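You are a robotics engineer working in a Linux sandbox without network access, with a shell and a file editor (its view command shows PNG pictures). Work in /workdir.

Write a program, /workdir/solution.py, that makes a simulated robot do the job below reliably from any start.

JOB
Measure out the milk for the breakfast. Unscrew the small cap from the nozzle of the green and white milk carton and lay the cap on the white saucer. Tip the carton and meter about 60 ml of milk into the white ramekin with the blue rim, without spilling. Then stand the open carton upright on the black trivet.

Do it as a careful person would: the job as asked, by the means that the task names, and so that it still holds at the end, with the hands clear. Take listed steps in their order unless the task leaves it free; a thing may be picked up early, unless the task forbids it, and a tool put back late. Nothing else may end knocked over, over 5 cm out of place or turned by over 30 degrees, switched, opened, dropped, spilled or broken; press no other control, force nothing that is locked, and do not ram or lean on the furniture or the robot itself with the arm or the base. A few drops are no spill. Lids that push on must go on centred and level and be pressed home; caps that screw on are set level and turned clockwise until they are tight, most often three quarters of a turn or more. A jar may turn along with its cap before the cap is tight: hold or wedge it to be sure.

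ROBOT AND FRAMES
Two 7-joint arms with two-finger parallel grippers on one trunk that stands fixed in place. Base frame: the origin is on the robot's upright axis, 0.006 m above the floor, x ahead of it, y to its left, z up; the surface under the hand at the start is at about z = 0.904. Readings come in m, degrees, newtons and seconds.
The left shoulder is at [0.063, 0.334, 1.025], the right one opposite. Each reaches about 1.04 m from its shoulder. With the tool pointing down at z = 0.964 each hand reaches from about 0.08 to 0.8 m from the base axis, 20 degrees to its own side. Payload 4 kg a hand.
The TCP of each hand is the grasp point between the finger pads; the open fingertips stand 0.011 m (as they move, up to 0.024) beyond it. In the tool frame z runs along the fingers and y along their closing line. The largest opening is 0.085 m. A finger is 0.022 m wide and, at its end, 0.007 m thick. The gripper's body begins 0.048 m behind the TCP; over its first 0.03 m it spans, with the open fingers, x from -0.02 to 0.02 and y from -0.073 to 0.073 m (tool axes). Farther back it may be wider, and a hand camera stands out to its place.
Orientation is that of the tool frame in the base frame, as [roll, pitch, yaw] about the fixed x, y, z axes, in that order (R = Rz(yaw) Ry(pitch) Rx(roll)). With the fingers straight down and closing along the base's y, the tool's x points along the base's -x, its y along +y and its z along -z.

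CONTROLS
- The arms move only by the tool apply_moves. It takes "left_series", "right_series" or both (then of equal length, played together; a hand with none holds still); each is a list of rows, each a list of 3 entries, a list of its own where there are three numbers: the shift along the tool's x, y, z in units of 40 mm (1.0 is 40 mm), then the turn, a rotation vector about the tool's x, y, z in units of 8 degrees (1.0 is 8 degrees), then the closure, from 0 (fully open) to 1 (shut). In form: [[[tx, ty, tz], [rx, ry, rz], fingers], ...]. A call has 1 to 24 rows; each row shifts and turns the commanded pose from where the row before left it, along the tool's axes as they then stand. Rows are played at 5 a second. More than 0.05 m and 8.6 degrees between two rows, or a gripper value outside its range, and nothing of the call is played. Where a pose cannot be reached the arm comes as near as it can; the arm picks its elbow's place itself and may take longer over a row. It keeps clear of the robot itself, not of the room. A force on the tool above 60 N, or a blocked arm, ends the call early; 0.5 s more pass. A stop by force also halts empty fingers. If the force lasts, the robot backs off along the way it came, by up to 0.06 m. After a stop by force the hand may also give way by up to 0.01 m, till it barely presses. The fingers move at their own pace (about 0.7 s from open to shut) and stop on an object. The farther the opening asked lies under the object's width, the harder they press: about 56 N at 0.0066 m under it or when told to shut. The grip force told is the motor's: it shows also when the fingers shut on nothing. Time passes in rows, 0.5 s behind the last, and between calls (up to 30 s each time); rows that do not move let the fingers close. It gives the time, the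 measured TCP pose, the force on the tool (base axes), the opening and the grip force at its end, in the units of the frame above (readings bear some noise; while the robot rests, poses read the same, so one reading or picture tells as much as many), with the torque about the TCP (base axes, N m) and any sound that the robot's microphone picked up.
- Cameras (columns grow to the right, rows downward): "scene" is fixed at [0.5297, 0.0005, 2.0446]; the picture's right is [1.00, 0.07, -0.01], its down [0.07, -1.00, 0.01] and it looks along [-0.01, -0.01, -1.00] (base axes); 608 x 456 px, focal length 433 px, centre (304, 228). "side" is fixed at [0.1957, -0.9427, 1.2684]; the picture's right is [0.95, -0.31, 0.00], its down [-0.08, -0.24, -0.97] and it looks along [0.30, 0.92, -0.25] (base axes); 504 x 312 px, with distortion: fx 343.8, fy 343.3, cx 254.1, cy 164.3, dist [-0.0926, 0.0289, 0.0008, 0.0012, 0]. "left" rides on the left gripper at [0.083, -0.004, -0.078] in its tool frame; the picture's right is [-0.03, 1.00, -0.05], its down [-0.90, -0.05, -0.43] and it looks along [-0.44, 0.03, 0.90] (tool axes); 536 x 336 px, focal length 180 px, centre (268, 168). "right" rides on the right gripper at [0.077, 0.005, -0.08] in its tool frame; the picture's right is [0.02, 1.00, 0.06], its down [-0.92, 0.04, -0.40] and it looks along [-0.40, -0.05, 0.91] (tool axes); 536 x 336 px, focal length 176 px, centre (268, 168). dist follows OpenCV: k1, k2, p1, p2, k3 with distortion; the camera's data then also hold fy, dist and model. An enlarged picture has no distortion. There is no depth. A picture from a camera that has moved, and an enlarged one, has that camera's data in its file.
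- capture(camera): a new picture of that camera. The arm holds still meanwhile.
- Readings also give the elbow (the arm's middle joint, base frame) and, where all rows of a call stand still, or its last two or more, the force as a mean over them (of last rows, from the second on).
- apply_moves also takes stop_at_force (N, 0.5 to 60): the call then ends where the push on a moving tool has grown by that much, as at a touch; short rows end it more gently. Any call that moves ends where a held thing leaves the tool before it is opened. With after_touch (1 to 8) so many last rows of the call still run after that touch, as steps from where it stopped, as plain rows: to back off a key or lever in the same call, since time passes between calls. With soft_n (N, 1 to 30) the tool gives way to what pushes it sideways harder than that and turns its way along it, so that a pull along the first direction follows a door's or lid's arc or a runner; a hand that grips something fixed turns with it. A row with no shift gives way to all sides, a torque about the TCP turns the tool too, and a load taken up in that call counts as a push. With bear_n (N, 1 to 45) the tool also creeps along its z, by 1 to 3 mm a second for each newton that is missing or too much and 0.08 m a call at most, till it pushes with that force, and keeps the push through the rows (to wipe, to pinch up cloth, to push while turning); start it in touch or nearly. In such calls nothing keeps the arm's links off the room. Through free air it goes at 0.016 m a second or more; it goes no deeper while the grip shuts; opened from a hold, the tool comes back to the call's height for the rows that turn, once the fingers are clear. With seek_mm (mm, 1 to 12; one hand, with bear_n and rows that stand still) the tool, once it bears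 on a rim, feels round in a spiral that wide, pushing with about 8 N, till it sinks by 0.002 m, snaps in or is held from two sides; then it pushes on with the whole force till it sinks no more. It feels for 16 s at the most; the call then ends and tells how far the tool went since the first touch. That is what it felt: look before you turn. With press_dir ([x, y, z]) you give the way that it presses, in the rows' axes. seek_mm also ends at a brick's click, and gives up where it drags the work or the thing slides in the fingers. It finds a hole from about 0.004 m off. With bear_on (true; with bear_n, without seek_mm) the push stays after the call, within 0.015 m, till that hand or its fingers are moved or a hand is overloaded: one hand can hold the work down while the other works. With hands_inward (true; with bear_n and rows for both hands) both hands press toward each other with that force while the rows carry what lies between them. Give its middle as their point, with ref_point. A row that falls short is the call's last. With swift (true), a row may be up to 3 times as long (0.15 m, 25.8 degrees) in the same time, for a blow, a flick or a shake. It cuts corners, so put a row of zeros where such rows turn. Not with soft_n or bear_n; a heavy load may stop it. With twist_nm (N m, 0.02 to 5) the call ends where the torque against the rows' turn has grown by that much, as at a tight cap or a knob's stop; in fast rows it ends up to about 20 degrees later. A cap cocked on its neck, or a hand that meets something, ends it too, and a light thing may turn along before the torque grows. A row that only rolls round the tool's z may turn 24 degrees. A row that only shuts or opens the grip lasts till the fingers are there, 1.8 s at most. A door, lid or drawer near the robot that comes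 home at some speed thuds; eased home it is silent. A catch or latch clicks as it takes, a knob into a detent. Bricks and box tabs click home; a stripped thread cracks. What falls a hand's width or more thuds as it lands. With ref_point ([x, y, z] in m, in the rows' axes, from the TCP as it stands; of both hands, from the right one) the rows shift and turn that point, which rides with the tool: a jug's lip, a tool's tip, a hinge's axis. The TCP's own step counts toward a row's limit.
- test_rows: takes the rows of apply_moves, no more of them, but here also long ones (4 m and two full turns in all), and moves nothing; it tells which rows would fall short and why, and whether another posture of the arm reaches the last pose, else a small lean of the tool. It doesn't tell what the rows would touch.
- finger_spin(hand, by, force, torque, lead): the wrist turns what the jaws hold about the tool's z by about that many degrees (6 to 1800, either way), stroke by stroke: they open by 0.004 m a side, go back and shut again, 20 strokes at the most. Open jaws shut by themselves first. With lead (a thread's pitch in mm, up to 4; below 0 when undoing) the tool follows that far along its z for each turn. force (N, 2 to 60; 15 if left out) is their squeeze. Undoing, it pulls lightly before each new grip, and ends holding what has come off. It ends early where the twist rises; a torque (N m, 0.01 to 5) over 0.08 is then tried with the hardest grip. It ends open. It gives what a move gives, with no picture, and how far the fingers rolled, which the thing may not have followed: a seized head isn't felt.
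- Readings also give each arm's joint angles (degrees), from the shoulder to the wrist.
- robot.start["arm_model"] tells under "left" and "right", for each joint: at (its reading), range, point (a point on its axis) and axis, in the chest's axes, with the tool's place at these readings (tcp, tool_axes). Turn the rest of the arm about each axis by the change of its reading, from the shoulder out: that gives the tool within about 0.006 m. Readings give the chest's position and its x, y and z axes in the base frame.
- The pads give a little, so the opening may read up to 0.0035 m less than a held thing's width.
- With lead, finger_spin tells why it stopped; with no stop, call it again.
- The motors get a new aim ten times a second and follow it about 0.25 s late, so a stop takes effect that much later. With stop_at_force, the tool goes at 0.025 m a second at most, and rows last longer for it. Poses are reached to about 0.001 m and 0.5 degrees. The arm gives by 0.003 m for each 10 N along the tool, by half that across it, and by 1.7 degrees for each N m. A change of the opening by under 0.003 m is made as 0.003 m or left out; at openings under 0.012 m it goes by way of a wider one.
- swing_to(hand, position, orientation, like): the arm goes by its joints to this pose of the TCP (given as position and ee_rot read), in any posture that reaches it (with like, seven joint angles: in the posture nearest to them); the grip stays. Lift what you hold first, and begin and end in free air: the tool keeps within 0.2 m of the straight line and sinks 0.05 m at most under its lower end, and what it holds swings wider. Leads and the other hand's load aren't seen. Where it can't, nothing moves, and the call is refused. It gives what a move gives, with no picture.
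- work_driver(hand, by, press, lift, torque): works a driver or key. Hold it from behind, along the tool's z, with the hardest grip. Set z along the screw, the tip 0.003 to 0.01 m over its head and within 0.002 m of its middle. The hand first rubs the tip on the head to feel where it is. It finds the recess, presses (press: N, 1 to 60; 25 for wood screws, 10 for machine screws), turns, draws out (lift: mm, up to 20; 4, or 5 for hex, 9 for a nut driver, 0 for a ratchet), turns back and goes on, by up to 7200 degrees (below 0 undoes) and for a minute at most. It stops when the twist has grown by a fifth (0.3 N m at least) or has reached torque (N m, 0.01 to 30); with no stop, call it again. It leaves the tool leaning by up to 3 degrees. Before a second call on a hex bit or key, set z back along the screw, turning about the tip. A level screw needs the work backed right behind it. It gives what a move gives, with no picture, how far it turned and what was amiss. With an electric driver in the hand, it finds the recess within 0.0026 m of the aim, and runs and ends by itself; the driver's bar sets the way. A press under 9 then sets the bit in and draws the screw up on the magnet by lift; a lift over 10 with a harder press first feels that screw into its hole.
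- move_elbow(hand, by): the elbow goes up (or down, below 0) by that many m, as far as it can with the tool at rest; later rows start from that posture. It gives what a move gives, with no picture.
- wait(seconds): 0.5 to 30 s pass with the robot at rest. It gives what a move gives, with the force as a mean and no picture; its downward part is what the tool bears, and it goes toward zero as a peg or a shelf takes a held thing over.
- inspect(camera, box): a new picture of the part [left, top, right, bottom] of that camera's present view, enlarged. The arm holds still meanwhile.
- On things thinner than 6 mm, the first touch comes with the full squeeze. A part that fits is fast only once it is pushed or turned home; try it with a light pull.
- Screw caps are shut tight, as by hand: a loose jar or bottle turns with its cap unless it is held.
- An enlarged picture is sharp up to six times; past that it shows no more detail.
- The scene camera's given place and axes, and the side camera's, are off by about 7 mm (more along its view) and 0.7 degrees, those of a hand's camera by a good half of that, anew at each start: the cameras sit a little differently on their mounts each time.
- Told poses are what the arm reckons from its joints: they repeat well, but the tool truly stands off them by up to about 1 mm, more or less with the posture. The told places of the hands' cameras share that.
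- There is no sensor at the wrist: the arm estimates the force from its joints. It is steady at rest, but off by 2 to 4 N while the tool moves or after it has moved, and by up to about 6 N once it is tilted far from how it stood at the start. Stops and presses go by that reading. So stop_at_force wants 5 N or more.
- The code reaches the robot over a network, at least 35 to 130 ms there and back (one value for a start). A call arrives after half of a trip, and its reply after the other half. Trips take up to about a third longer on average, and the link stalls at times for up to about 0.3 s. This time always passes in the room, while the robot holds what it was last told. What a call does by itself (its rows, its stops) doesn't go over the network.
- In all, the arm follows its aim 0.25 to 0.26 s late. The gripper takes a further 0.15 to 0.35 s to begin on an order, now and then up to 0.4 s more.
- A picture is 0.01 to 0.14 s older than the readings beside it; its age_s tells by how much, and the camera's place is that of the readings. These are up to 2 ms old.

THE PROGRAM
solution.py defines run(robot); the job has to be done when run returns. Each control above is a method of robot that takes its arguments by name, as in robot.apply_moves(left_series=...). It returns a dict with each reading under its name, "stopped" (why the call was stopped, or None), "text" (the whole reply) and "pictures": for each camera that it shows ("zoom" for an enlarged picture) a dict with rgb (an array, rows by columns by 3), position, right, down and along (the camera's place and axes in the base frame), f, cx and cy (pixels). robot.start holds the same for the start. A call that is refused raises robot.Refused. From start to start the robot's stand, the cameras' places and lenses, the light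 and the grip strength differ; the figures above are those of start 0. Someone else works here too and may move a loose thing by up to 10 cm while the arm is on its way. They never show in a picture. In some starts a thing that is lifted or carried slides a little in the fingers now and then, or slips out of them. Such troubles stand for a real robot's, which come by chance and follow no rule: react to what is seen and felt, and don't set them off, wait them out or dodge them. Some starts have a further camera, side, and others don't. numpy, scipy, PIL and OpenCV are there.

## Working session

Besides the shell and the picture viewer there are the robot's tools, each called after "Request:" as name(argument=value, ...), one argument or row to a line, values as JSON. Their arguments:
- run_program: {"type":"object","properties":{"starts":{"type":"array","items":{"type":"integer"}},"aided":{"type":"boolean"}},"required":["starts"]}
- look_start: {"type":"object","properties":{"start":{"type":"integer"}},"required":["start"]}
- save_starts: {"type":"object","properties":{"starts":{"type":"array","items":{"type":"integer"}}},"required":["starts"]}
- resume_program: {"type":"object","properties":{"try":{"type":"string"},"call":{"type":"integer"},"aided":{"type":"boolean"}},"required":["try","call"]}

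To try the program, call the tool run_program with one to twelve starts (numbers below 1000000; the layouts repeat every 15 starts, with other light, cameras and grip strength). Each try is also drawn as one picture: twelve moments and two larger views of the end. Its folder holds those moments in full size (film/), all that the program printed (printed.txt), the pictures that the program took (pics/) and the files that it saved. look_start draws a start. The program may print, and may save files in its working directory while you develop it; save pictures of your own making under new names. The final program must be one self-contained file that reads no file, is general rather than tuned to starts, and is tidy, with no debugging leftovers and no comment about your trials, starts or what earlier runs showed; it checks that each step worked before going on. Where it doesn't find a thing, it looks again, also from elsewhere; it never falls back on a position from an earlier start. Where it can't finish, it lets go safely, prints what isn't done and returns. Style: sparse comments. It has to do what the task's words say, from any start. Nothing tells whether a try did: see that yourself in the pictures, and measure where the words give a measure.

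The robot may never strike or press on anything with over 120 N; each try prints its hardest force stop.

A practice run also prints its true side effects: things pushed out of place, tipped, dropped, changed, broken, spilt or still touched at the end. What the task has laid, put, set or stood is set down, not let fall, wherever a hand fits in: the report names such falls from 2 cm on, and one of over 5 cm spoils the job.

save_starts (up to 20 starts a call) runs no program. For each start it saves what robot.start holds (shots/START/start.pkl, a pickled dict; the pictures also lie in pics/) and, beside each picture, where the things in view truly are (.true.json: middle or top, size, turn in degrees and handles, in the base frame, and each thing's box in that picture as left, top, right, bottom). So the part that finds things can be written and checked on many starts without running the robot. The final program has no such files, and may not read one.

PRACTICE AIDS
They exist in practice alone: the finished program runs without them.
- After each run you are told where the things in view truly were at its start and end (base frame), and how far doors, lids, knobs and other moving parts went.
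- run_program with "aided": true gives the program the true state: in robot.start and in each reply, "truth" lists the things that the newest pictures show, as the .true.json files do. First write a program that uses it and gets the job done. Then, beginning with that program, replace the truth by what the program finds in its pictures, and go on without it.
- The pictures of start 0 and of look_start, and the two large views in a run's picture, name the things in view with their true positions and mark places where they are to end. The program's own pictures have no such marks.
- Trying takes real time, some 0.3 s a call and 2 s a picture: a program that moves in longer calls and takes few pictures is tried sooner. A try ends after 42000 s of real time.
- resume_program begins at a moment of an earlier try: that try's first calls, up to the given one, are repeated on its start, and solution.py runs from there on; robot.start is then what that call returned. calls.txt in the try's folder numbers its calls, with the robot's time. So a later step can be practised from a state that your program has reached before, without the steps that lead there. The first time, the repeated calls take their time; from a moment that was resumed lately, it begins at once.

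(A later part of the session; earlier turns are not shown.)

```bash
cd /workdir && cat build.sh && wc -l src/* && cat src/e_job.py
```

```text
#!/bin/bash
# ./build.sh dev | final
cd /workdir
if [ "$1" = final ]; then cat src/[a-y]_*.py | grep -v '#DEV' > solution.py; else cat src/[a-z]_*.py > solution.py; fi
python3 -m py_compile solution.py && wc -l solution.py
  242 src/a_core.py
  216 src/b_things.py
  105 src/c_milk.py
  151 src/d_rig.py
  526 src/e_job.py
   60 src/z_dev.py
   25 src/z_weigh.py
 1325 total


# ---------------------------------------------------------------- the job

MEASURE = 60.0
NOMINAL_COUNTER = 0.91
TCP_OVER_CAP = 0.0152
CARRY_CLEARANCE = 0.058
SAFE_TILT = 55.0
ATTEMPTS = 6
ALL_CAMERAS = ("scene", *HANDS)
LOOKOUTS = ((0.3, -0.6), (0.6, -0.45), (0.62, -0.2), (0.4, -0.25))


class Slipped(Trouble):
    """The carton no longer sits well in the hand."""


class Moved(Trouble):
    """The ramekin is no longer under the nozzle."""


def require(stopped, doing):
    if stopped:
        raise Trouble(f"{doing}: {stopped}")


class Job:
    def __init__(self, robot):
        self.rig = Rig(robot)
        self.counter = NOMINAL_COUNTER
        self.states = {}
        place, axes = self.rig.pose("left")
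        camera_height = (self.rig.viewpoint("left").place - place) @ axes[:, 0]
        self.grip = np.array([0.017, 0.0, min(0.063, camera_height - 0.02)])  # the flange from the level hand's TCP
        self.hold = None
        self.capped = True
        self.outflow = Outflow()
        self.milk = 0.0
        self.agenda = [("the cap unscrewed and laid on the saucer", self.remove_cap),
                       ("the milk measured into the ramekin", self.pour),
                       ("the carton stood on the trivet", self.stand_carton)]

    def above(self, point, height):
        return at_height(point, self.counter + height)

    def support(self, place):
        """The height of what the carton stands on at this place."""
        return TRIVET.height if TRIVET in self.states and apart(place, self.states[TRIVET]) < 0.06 else 0.0

    # ---- seeing

    def look(self, cameras, points=None, past_carton=True):
        hulls = []
        if past_carton and CARTON in self.states:
            flange, axes = self.carton_pose()
            hulls = [flange + (CARTON.corners() * (1.05, 1.08, 1) + 0.002 * UP) @ axes.T]
        views = [self.rig.look(camera, points, hulls) for camera in cameras]
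        return [view for view in views if view is not None]

    def confirm(self, thing, state, cameras):
        """Looks closely where the thing is expected, and notes its place if it is there."""
        state = np.r_[self.above(state, thing.height + self.support(state) * (thing is CARTON)), state[3]]
        around = state[:3] + np.vstack([arc(thing.reach), arc(0.6 * thing.reach, -0.01)])
        fits = []
        for view in self.look(cameras, around, thing is not CARTON):
            fit = thing.refine([view], state)
            quality, seen = thing.quality([view], fit)
            ray = view.place - fit[:3]
            log("confirm", thing.name, view.camera, fit, "q %.2f seen %.2f" % (quality, seen), off(thing, fit))  #DEV
            if seen > 0.25:
                fits.append([(seen * ray[2]) ** 2 / np.linalg.norm(ray) ** 3, quality, *fit])
        if not fits:
            return False
        weights, qualities, fits = np.array(fits)[:, 0], np.array(fits)[:, 1], np.array(fits)[:, 2:]
        if np.average(qualities, weights=weights) < thing.enough:
            return False
        self.states[thing] = np.average(fits, 0, weights * (qualities >= thing.enough))
        return True

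    def search(self, thing):
        views = self.look(ALL_CAMERAS, past_carton=thing is not CARTON)
        tried = []
        for group in (views, *([view] for view in views)):
            for state in thing.candidates(group, self.counter)[:3 if len(group) > 1 else 2]:
                if all(apart(state, other) > 0.015 for other in tried):
                    if self.confirm(thing, state, ALL_CAMERAS):
                        return True
                    tried.append(state)
        return False

    def from_elsewhere(self, attempt):
        """Repeats the attempt with the right hand's camera over other spots."""
        rig = self.rig
        home = self.raise_right()
        spots = [self.above(spot, 0.32) for spot in LOOKOUTS if apart(spot, rig.pose("left")[0]) > 0.25]
        succeeded = any(not rig.hover(spot, -270) and attempt() for spot in spots)
        rig.hover(home)
        return succeeded

    def locate(self, thing, cameras=ALL_CAMERAS):
        if (thing in self.states and self.confirm(thing, self.states[thing], cameras)
                or self.search(thing) or self.from_elsewhere(lambda: self.search(thing))):
            return self.states[thing]
        raise Trouble(f"the {thing.name} is not to be seen")

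    def stayed(self, thing, within, cameras=ALL_CAMERAS):
        return apart(self.states[thing], self.locate(thing, cameras)) < within

    def survey(self):
        rig = self.rig
        views = [rig.viewpoint(camera) for camera in ALL_CAMERAS]

        def find_counter():
            views.extend(self.look(ALL_CAMERAS))
            counter = calibrate(views, rig.errors, self.counter)
            self.counter = counter or self.counter
            return counter is not None

        rig.swing("right", [self.above((0.5, -0.55), 0.32)], pointing_down(-300), [-20, 18, -10, 60, 5, 105, -110])
        rig.move("left", self.above((0.5, 0.22), 0.3), pointing_down(-40))
        views += self.look(HANDS)
        require(rig.swing("right", [self.above(p, 0.29) for p in ((0.42, -0.42), (0.38, -0.48))],
                          pointing_down(-250), [-20, 18, -10, 60, 5, 105, -60]), "readying the right hand")
        require(rig.swing("left", [self.above(p, 0.3) for p in ((0.46, 0.06), (0.5, 0.12))],
                          pointing_level(-10), [48, 12, -24, 137, -63, -79, 31]), "readying the left hand")
        if not (find_counter() or self.from_elsewhere(find_counter)):
            raise Trouble("the cameras do not agree on the counter")
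        for thing in (CARTON, SAUCER, TRIVET, RAMEKIN):
            self.locate(thing)

    # ---- holding the carton

    def grip_pose(self, back=0.0, up=0.0):
        *flange, yaw = self.states[CARTON]
        yaw = wrap(yaw + 30, 180) - 30
        return flange - turn(UP, yaw) @ (self.grip + (back, 0, -up)), pointing_level(yaw)

    def near_carton(self):
        """Brings the open fingers round the carton, unless it turns out to have moved."""
        for back, up, options in ((0.075, 0.125, {}), (0.06, 0.07, {"stop_at_force": 10}),
                                  (0.048, 0, {"stop_at_force": 10})):
            stopped = self.rig.move("left", *self.grip_pose(back, up), **options)
            if not self.stayed(CARTON, 0.007, HANDS) or stopped:
                return False
        return not self.rig.move("left", *self.grip_pose(), stride=0.01)

    def take_carton(self):
        rig = self.rig
        for _ in range(ATTEMPTS):
            if self.near_carton():
                if self.close_on_carton():
                    return
                rig.jaws("left", JAWS_OPEN)
            place, axes = rig.pose("left")
            rig.move("left", self.above(place - 0.02 * axes[:, 2], 0.26))
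        raise Trouble("the carton could not be gripped")

    def close_on_carton(self):
        """Closes in small steps up to a firm but gentle squeeze, and begins anew if the fingers lose touch."""
        for _ in range(3):
            for opening in np.arange(0.0686, 0.051, -0.0032):
                if self.rig.jaws("left", opening):
                    break
                if self.rig.squeeze("left") > 12 and opening < 0.058:
                    return self.see_hold()
        return False

    def hand_frame(self):
        place, axes = self.rig.pose("left")
        return place, axes @ pointing_level(0).T

    def holds_carton(self):
        return self.rig.squeeze("left") > 4

    def see_hold(self):
        """Finds how the carton sits between the fingers, and whether its cap is on."""
        place, frame = self.hand_frame()
        view = self.rig.look("left", place + HELD.sight @ frame.T)
        if view is None or not self.holds_carton():
            return False
        fit = HELD.fit(view.carry(place, frame.T, np.zeros(3)))
        log("hold", HELD.at_flange(fit[None])[0], "q %.2f" % HELD.quality([view], fit)[0], held_truth(self))  #DEV
        if HELD.quality([view], fit)[0] < HELD.enough:
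            return False
        self.hold = HELD.at_flange(fit[None])[0]
        nozzle = lattice([-CARTON.nozzle], steps(0.006, 0.002), (0.006, 0.008)) @ turn(HELD.swivel, self.hold[3]).T
        self.capped = np.nanmean(view.sample("green", self.hold[:3] + nozzle)) > 0.4
        log("   capped %.2f" % np.nanmean(view.sample("green", self.hold[:3] + nozzle)))  #DEV
        return True

    def check_hold(self):
        if not self.see_hold() or np.linalg.norm(self.hold[:3] - self.grip) > 0.018 or abs(self.hold[3]) > 9:
            raise Slipped("the carton slips in the fingers")

    def check_held(self):
        if not (self.see_hold() or self.holds_carton()):
            raise Slipped("the carton has left the fingers")

    def carton_pose(self):
        """The flange's centre and the carton's axes."""
        if self.hold is None:
            return self.states[CARTON][:3], turn(UP, self.states[CARTON][3])
        place, frame = self.hand_frame()
        return place + frame @ self.hold[:3], frame @ turn(HELD.swivel, self.hold[3])

    def hand_for(self, flange, carton_axes):
        frame = carton_axes @ turn(HELD.swivel, -self.hold[3])
        return flange - frame @ self.hold[:3], frame @ pointing_level(0)

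    def upright_at(self, place, yaw, clearance):
        return self.hand_for(self.above(place, CARTON.height + clearance), turn(UP, yaw))

    def carry(self, goal, yaw, check):
        """Lifts the carton and carries it upright, in short legs with a check of the hold after each."""
        start, axes = self.carton_pose()
        first_yaw = bearing(axes[:, 0])
        for share in np.linspace(0, 1, 1 + int(np.ceil(apart(start, goal) / 0.1 - 0.01))):
            place = start[:2] + (goal[:2] - start[:2]) * share
            pose = self.upright_at(place, first_yaw + (yaw - first_yaw) * share, CARRY_CLEARANCE)
            stopped = self.rig.move("left", *pose, stride=0.022 if share else 0.012)
            check()
            require(stopped, "carrying the carton")

    def set_down(self, place, yaw):
        rig, height = self.rig, self.support(place)
        rig.move("left", *self.upright_at(place, yaw, height + 0.014), stride=0.012)
        self.check_held()
        rig.move("left", *self.upright_at(place, yaw, height + 0.007), stride=0.012)
        rig.move("left", *self.upright_at(place, yaw, -0.008), stride=0.002, stop_at_force=6)

    def let_go(self):
        rig = self.rig
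        flange, axes = self.carton_pose()
        log("let go", flange, flange[2] - self.counter - CARTON.height)  #DEV
        self.states[CARTON], self.hold = np.r_[flange, bearing(axes[:, 0])], None
        rig.jaws("left", JAWS_OPEN)
        ahead = rig.pose("left")[1][:, 2]
        rig.shift("left", -0.06 * ahead + 0.01 * UP, stride=0.015)
        rig.shift("left", -0.03 * ahead + 0.11 * UP)

    def put_back(self):
        """Stands the carton where it was picked up, if it is still held."""
        stand, yaw = self.states[CARTON], bearing(self.grip_pose()[1][:, 2])
        with contextlib.suppress(Slipped):
            self.check_held()
            if apart(stand, self.carton_pose()[0]) > 0.03:
                self.carry(stand, yaw, self.check_held)
            self.set_down(stand, yaw)
        self.let_go()

    # ---- the cap

    def travel_height(self):
        """The right TCP's height over the counter at which it passes over the carton."""
        return 0.25 if self.hold is None else max(0.25, self.carton_pose()[0][2] - self.counter + 0.07)

    def raise_right(self):
        place = self.rig.pose("right")[0]
        if place[2] < self.counter + self.travel_height() - 0.015:
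            self.rig.hover(self.above(place, self.travel_height()))
        return self.rig.pose("right")[0]

    def park_right(self):
        place, flange = self.raise_right(), self.carton_pose()[0]
        if place[1] > flange[1] - 0.1:
            self.rig.hover(self.above(flange + (0.03, -0.12, 0), self.travel_height()), -180)
        require(self.rig.hover(self.above((0.28, -0.6), 0.3), -270), "clearing the right hand")

    def yaw_for(self, place):
        """A yaw of the right hand that keeps its camera away from the carton."""
        return -90 if place[1] > self.carton_pose()[0][1] - 0.03 else -285

    def holds_cap(self):
        return 0.008 < self.rig.opening("right") < 0.033 and self.rig.squeeze("right") > 4

    def present_cap(self):
        """Holds the carton out to the right hand if it stands beyond that hand's reach."""
        (flange, axes), shoulder = self.carton_pose(), self.rig.shoulder["right"]
        if apart(flange, shoulder) > 0.57:
            self.carry(shoulder + 0.48 * heading(bearing(flange - shoulder)), bearing(axes[:, 0]), self.check_hold)

    def aim_at_flange(self):
        self.check_hold()
        state = np.r_[self.carton_pose()[0], 0]
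        views = self.look(("right",), state[:3] + np.vstack([arc(0.024, -0.003), arc(0.015, 0.016)]), False)
        finer = FLANGE.refine(views, state) if views else state
        log("flange", state, finer, FLANGE.quality(views, finer), off(CARTON, state), off(CARTON, finer), finer[2] - self.counter)  #DEV
        if views and FLANGE.quality(views, finer)[0] > 0.5 and apart(finer, state) < 0.006:
            state = (state + finer) / 2
        return state[:3]

    def unscrew(self):
        rig = self.rig
        self.present_cap()
        self.raise_right()
        require(rig.hover(self.carton_pose()[0] + 0.06 * UP, -250), "reaching over the cap")
        grip = self.aim_at_flange() + (CARTON.cap_top + TCP_OVER_CAP) * UP
        require(rig.move("right", grip + 0.016 * UP, pointing_down(-250)), "reaching the cap")
        if rig.move("right", grip, pointing_down(-250), stride=0.005, stop_at_force=8):
            return
        rig.act("finger_spin", hand="right", by=-1080, force=20, torque=2.0, lead=-3)
        if self.holds_cap():
            rig.closure["right"] = 1 - (rig.opening("right") - 0.005) / JAWS_OPEN
            if not rig.shift("right", 0.014 * UP, stride=0.005, stop_at_force=10):
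                return
        rig.jaws("right", 0.042)

    def pick_up_cap(self):
        """Takes the cap again where it has come to lie."""
        rig = self.rig
        self.raise_right()
        cap = self.locate(CAP)
        for height in (self.travel_height(), 0.1):
            require(rig.hover(self.above(cap, height), self.yaw_for(cap)), "reaching for the cap")
        if self.stayed(CAP, 0.03, ("right",)):
            self.lower_right(self.states[CAP])
            rig.jaws("right", 0.006)

    def lower_right(self, place):
        """Lowers the right fingertips to the place until they, or the cap between them, touch."""
        rig = self.rig
        tips = 0.02 * rig.overhead(self.above(place, 0.03), rig.right_yaw())[:, 2]
        require(rig.hover(self.above(place[:3] - tips, 0.055), stride=0.02), "lowering the right hand")
        if rig.hover(self.above(place[:3] - tips, 0.022), stride=0.002, stop_at_force=5):
            rig.shift("right", 0.0015 * UP)

    def lay_cap(self):
        """Whether the cap has reached the saucer."""
        rig = self.rig
        self.raise_right()
        saucer = self.locate(SAUCER)
        for height in (self.travel_height() - 0.01, 0.12):
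            stopped = rig.hover(self.above(saucer, height), self.yaw_for(saucer))
            if not self.holds_cap():
                return False
            require(stopped, "carrying the cap")
        if not self.stayed(SAUCER, 0.02, ("right",)):
            return False
        saucer = self.states[SAUCER]
        self.lower_right(saucer)
        rig.jaws("right", 0.042)
        rig.hover(self.above(saucer, 0.1), stride=0.015)
        self.states[CAP] = saucer
        return apart(self.locate(CAP, ("right",)), self.locate(SAUCER, ("right",))) < 0.045

    def remove_cap(self):
        for _ in range(ATTEMPTS):
            if not self.holds_cap():
                self.rig.jaws("right", 0.042)
                self.raise_right()
                self.check_hold()
                if self.capped:
                    self.unscrew()
                else:
                    self.pick_up_cap()
            if self.holds_cap() and self.lay_cap():
                return self.park_right()
        raise Trouble("the cap does not come off" if self.capped else "the cap does not stay on the saucer")

    # ---- the pour

    def pour_pose(self, tilt, toward):
        """The lip low over the ramekin, with the carton clear of its rim and of low things beside it."""
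        axes, ahead = tipped(tilt, toward), heading(toward)
        lip = axes @ (CARTON.nozzle * heading(90 - DROOP) + CARTON.lip * UP)
        aim = self.states[RAMEKIN][:3] - np.interp(tilt, (0, SAFE_TILT), (0.1, 0.01)) * ahead
        corners = CARTON.corners()
        clearance = np.where(corners[:, 2] < -0.1, np.interp(tilt, (0, 20, 70), (CARRY_CLEARANCE, 0.07, 0.052)),
                             RAMEKIN.height + 0.011)
        return self.hand_for(self.above(aim - lip, (clearance - corners @ axes[2]).max()), axes)

    def pour_bearing(self):
        """The first way of tipping that leaves the wrist room in front of the shoulder."""
        for toward in range(80, 150, 5):
            wrists = [place - WRIST * axes[:, 2] for place, axes in
                      (self.pour_pose(tilt, toward) for tilt in range(0, 111, 10))]
            if np.linalg.norm(wrists - self.rig.shoulder["left"], axis=1).min() > 0.3:
                break
        return toward

    def tilt(self):
        return float(np.degrees(np.arccos(min(self.carton_pose()[1][2, 2], 1))))

    def tip(self, tilts, toward):
        stopped = self.rig.follow("left", [self.pour_pose(tilt, toward) for tilt in tilts])
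        if not self.holds_carton():
            raise Slipped("the carton has left the fingers")
        require(stopped, "tipping the carton")

    def tip_to(self, tilt, toward):
        start = self.tilt()
        self.tip(start + (tilt - start) * eased(int(abs(tilt - start) / 5) + 1), toward)

    def watch_ramekin(self, toward):
        """Looks into the ramekin from the pouring hand, and makes sure that it is under the nozzle."""
        ramekin = self.states[RAMEKIN]
        views = self.look(("left",), ramekin[:3] + arc(ramekin[3] + 0.003))
        fit = RAMEKIN.refine(views, ramekin, (0.003, 0.003, 0.001, 0)) if views else None
        log("watch %.1f" % self.tilt(), fit, "q %.2f seen %.2f" % RAMEKIN.quality(views, fit), off(RAMEKIN, fit))  #DEV
        if fit is None or RAMEKIN.quality(views, fit)[0] < 0.3:
            raise Moved("the ramekin does not stay in place")
        self.states[RAMEKIN] = np.r_[fit[:2], ramekin[2:]]
        return Wall(views[0], fit, toward - 90)

    def find_flow(self, toward):
        """Tips the carton by small steps until the first drops show, and stops them."""
        outflow, wall = self.outflow, self.watch_ramekin(toward)
        while outflow.remainder(0) > MEASURE:
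            tilt = outflow.tilt_for(outflow.remainder(0), 3.5)
            self.tip(np.linspace(self.tilt(), tilt, 5)[1:], toward)
            outflow.note([tilt] * 6)
            earlier, wall = wall, self.watch_ramekin(toward)
            log("splashes %.3f" % wall.splashes(earlier), outflow.remainder(0))  #DEV
            if wall.splashes(earlier) > 0.01:
                self.milk = FIRST_DROPS
                return self.tip_to(outflow.tilt_for(outflow.remainder(self.milk), -3), toward)
            self.check_hold()
        raise Trouble("too little milk is left in the carton")

    def meter(self, toward):
        """Pours by sips, each planned from the level that the ones before have left."""
        outflow, wall, wet_sips = self.outflow, None, 0
        for _ in range(18):
            self.check_hold()
            earlier, wall = wall, self.watch_ramekin(toward)
            self.milk = max(self.milk, wall.milk())
            wet_sips += wall.splashes(earlier or wall) > 0.01
            if wet_sips > 3 and self.milk <= PUDDLE:
                break
            log("gauge %.1f" % wall.milk(), wall.debug, "remainder %.0f" % outflow.remainder(self.milk))  #DEV
            missing, content = MEASURE - self.milk, outflow.remainder(self.milk)
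            if missing < 3:
                return
            if content < missing + 10:
                raise Trouble("too little milk is left in the carton")
            tilts = outflow.sip(content, self.tilt(), min(missing, 3 + 0.6 * missing, 18))
            log("sip %.1f" % (content - outflow.drained(content, tilts)), np.round(tilts, 1))  #DEV
            outflow.note(tilts)
            self.milk = max(self.milk, PUDDLE)
            self.tip(tilts, toward)
            self.rig.act("wait", seconds=1.5)
        raise Trouble("the milk is not seen to rise in the ramekin")

    def pour(self):
        for _ in range(ATTEMPTS):
            ramekin = self.locate(RAMEKIN)
            toward = self.pour_bearing()
            self.carry(ramekin[:3] - 0.1 * heading(toward), toward - 90 + DROOP, self.check_hold)
            if not self.stayed(RAMEKIN, 0.015):
                continue
            try:
                self.tip_to(SAFE_TILT, toward)
                self.check_hold()
                self.watch_ramekin(toward)
                self.tip_to(self.outflow.tilt_for(self.outflow.remainder(self.milk), -3), toward)
                if not self.milk:
                    self.find_flow(toward)
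                return self.meter(toward)
            except Moved:
                continue
            finally:
                if self.holds_carton():
                    self.tip_to(0, toward)
        raise Trouble("the ramekin does not stay in place")

    # ---- the end

    def stand_carton(self):
        for _ in range(ATTEMPTS):
            trivet = self.locate(TRIVET)
            yaw = np.clip(bearing(trivet[:3] - self.rig.shoulder["left"]) - 8, -50, -35)
            self.carry(trivet, yaw, self.check_held)
            if self.stayed(TRIVET, 0.015):
                self.set_down(self.states[TRIVET], yaw)
                self.let_go()
                if apart(self.locate(TRIVET), self.locate(CARTON)) < 0.035:
                    return
                self.take_carton()
        raise Trouble("the trivet does not stay in place")

    def work(self):
        self.survey()
        self.take_carton()
        slips = 0
        while self.agenda:
            try:
                self.agenda[0][1]()
                self.agenda.pop(0)
            except Slipped:
                slips += 1
                log("SLIPPED")  #DEV
                if slips > ATTEMPTS:
                    raise
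                self.park_right()
                self.put_back()
                self.locate(CARTON)
                self.take_carton()

    def free_right(self):
        if self.holds_cap():
            saucer = self.states[SAUCER]
            self.raise_right()
            self.rig.hover(self.above(saucer, self.travel_height()), self.yaw_for(saucer))
            self.rig.hover(self.above(saucer, 0.022), stride=0.005, stop_at_force=6)
        self.rig.jaws("right", 0.042)
        if CARTON in self.states:
            self.park_right()

    def free_left(self):
        if self.hold is not None:
            self.put_back()


def run(robot):
    warnings.simplefilter("ignore")
    job = Job(robot)
    try:
        job.work()
        print(f"Done, with about {job.milk:.0f} ml of milk in the ramekin.")
    except (Trouble, robot.Refused) as trouble:
        for release in (job.free_right, job.free_left):
            with contextlib.suppress(Trouble, robot.Refused):
                release()
        print(f"Stopped: {trouble}. Not done: {'; '.join(name for name, _ in job.agenda)}.")
    afterwards(job)  #DEV
```

```bash
cd /workdir && cat src/d_rig.py
```

```text
# ---------------------------------------------------------------- the robot

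WRIST = 0.31
ARM_SPAN = 0.705


def eased(count):
    """Shares of a way, with short first and last steps and none longer than 1 / count."""
    strides = np.r_[0.35, np.ones(count - 1), 0.65, 0.2] if count > 1 else np.array([0.7, 0.3])
    return np.cumsum(strides) / strides.sum()


class Rig:
    """Moves and pictures in the base frame."""

    def __init__(self, robot):
        self.robot, self.now = robot, robot.start
        self.closure = dict.fromkeys(HANDS, 0.0)
        self.errors = {camera: np.zeros(6) for camera in (*HANDS, "scene")}
        self.shoulder = {hand: np.add(robot.start["chest position"], robot.start["arm_model"][hand]["point"][1])
                         for hand in HANDS}
        self.first_pose = {hand: self.pose(hand) for hand in HANDS}

    def pose(self, hand):
        return (np.array(self.now[hand + "_position"], float),
                Rotation.from_euler("xyz", self.now[hand + "_ee_rot"], degrees=True).as_matrix())

    def opening(self, hand):
        return self.now[hand + "_gripper_width"]

    def squeeze(self, hand):
        return self.now[hand + "_grasp_force"]

    def act(self, control, **arguments):
        self.now = getattr(self.robot, control)(**arguments)
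        return self.now["stopped"]

    def rows(self, hand, poses):
        poses = [self.pose(hand), *poses]
        return [[(axes.T @ (next_place - place) / 0.04).tolist(),
                 (Rotation.from_matrix(axes.T @ next_axes).as_rotvec(degrees=True) / 8).tolist(),
                 self.closure[hand]]
                for (place, axes), (next_place, next_axes) in zip(poses, poses[1:])]

    def follow(self, hand, poses, **options):
        """Plays the poses; returns why it stopped short, or None."""
        for part in np.array_split(np.arange(len(poses)), -(-len(poses) // 24)):
            part = [poses[i] for i in part]
            stopped = self.act("apply_moves", **{hand + "_series": self.rows(hand, part)}, **options)
            if stopped:
                return stopped
            (place, axes), (goal, goal_axes) = self.pose(hand), part[-1]
            if np.linalg.norm(place - goal) > 0.012 or Rotation.from_matrix(axes.T @ goal_axes).magnitude() > 0.04:
                return "out of reach"
        return None

    def move(self, hand, goal, goal_axes=None, stride=0.03, **options):
        place, axes = self.pose(hand)
        swivel = Rotation.from_matrix((axes if goal_axes is None else goal_axes) @ axes.T).as_rotvec(degrees=True)
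        count = int(max(np.linalg.norm(goal - place) / stride, np.linalg.norm(swivel) / 6)) + 1
        return self.follow(hand, [(place + (goal - place) * share, turn(swivel, share) @ axes)
                                  for share in eased(count)], **options)

    def shift(self, hand, by, **options):
        return self.move(hand, self.pose(hand)[0] + by, **options)

    def overhead(self, place, yaw):
        """The right tool pointing down, leaning outward as far as the reach demands."""
        outward = heading(bearing(place - self.shoulder["right"]))
        for lean in np.arange(0, 45, 0.25):
            axes = turn(np.cross(outward, UP), lean) @ pointing_down(yaw)
            if np.linalg.norm(place - WRIST * axes[:, 2] - self.shoulder["right"]) < ARM_SPAN:
                break
        return axes

    def right_yaw(self):
        """The right tool's yaw, counted through the range of its last joint: about -350 to 0."""
        place, axes = self.pose("right")
        by_joint = self.now["right_joint angles"][6] - 180 + bearing(place - self.shoulder["right"])
        return by_joint + wrap(bearing(np.cross(axes[:, 1], UP) - axes[:, 0]) - by_joint)

    def hover(self, goal, yaw=None, stride=0.03, **options):
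        """Moves the right tool in a line, fingers down."""
        (place, axes), start = self.pose("right"), self.right_yaw()
        yaw = start if yaw is None else yaw
        leans = [Rotation.from_matrix(tool @ pointing_down(angle).T).as_rotvec(degrees=True)
                 for tool, angle in ((axes, start), (self.overhead(goal, yaw), yaw))]
        angle = abs(yaw - start) + np.linalg.norm(leans[1] - leans[0])
        count = int(max(np.linalg.norm(goal - place) / stride, angle / 6)) + 1
        return self.follow("right", [
            (place + (goal - place) * share,
             turn(leans[0] + (leans[1] - leans[0]) * share, 1) @ pointing_down(start + (yaw - start) * share))
            for share in eased(count)], **options)

    def swing(self, hand, places, axes, like):
        """Goes by the joints to the first of the places that the robot accepts."""
        for place in places:
            try:
                return self.act("swing_to", hand=hand, position=list(map(float, place)), like=like,
                                orientation=Rotation.from_matrix(axes).as_euler("xyz", degrees=True).tolist())
            except self.robot.Refused:
                continue
        return "no way there"

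    def jaws(self, hand, opening):
        self.closure[hand] = float(np.clip(1 - opening / JAWS_OPEN, 0, 1))
        return self.act("apply_moves", **{hand + "_series": [[[0, 0, 0], [0, 0, 0], self.closure[hand]]] * 3})

    def hulls(self, camera):
        hulls = []
        for hand in HANDS:
            place, axes = self.pose(hand)
            half = self.opening(hand) / 2
            parts = [lattice((-0.04, 0.04), (-0.04, 0.04), (-0.14, -0.075, -0.06)),
                     lattice((-0.02, 0.02), (-0.04, 0.04), (-0.07, -0.042))]
            for side in (-1, 1):
                parts.append(lattice((-0.012, 0.012), side * (half + np.array([-0.002, 0.016])), (-0.04, 0.024)))
                parts.append(lattice((-0.021, 0.021), side * (half + np.array([-0.008, 0.036])), (-0.09, -0.06, -0.022)))
            if hand != camera:
                parts.append(lattice((0.03, 0.135), (-0.035, 0.035), (-0.17, -0.065)))
                wrist, elbow = place - WRIST * axes[:, 2], np.array(self.now[hand + "_elbow"])
                hulls += [limb(self.shoulder[hand], elbow, 0.06), limb(elbow, wrist, 0.06),
                          limb(wrist, place - 0.11 * axes[:, 2], 0.052)]
            hulls += [place + part @ axes.T for part in parts]
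        return hulls

    def viewpoint(self, camera):
        """The camera as it stands now, with the start's picture as a placeholder."""
        view = View(camera, self.robot.start["pictures"][camera], self.errors)
        if camera in HANDS:
            (place, axes), (first_place, first_axes) = self.pose(camera), self.first_pose[camera]
            view.carry(first_place, axes @ first_axes.T, place)
        view.hulls = self.hulls(camera)
        return view

    def look(self, camera, points=None, hulls=()):
        """A picture, enlarged around the points if given; None if they are hardly in sight."""
        if points is None:
            picture = self.robot.capture(camera=camera)["pictures"][camera]
        else:
            view = self.viewpoint(camera)
            view.hulls += hulls
            in_sight = np.isfinite(view.sample("light", points))
            if in_sight.mean() < 0.15:
                return None
            pixels, size = view.project(points[view.local(points)[:, 2] > 0.01]), view.rgb.shape[1::-1]
            box = np.r_[np.clip(pixels.min(0) - 8, 0, size), np.clip(pixels.max(0) + 8, 0, size)]
            picture = self.robot.inspect(camera=camera, box=[int(edge) for edge in box])["pictures"]["zoom"]
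        return View(camera, picture, self.errors, [*self.hulls(camera), *hulls])
```

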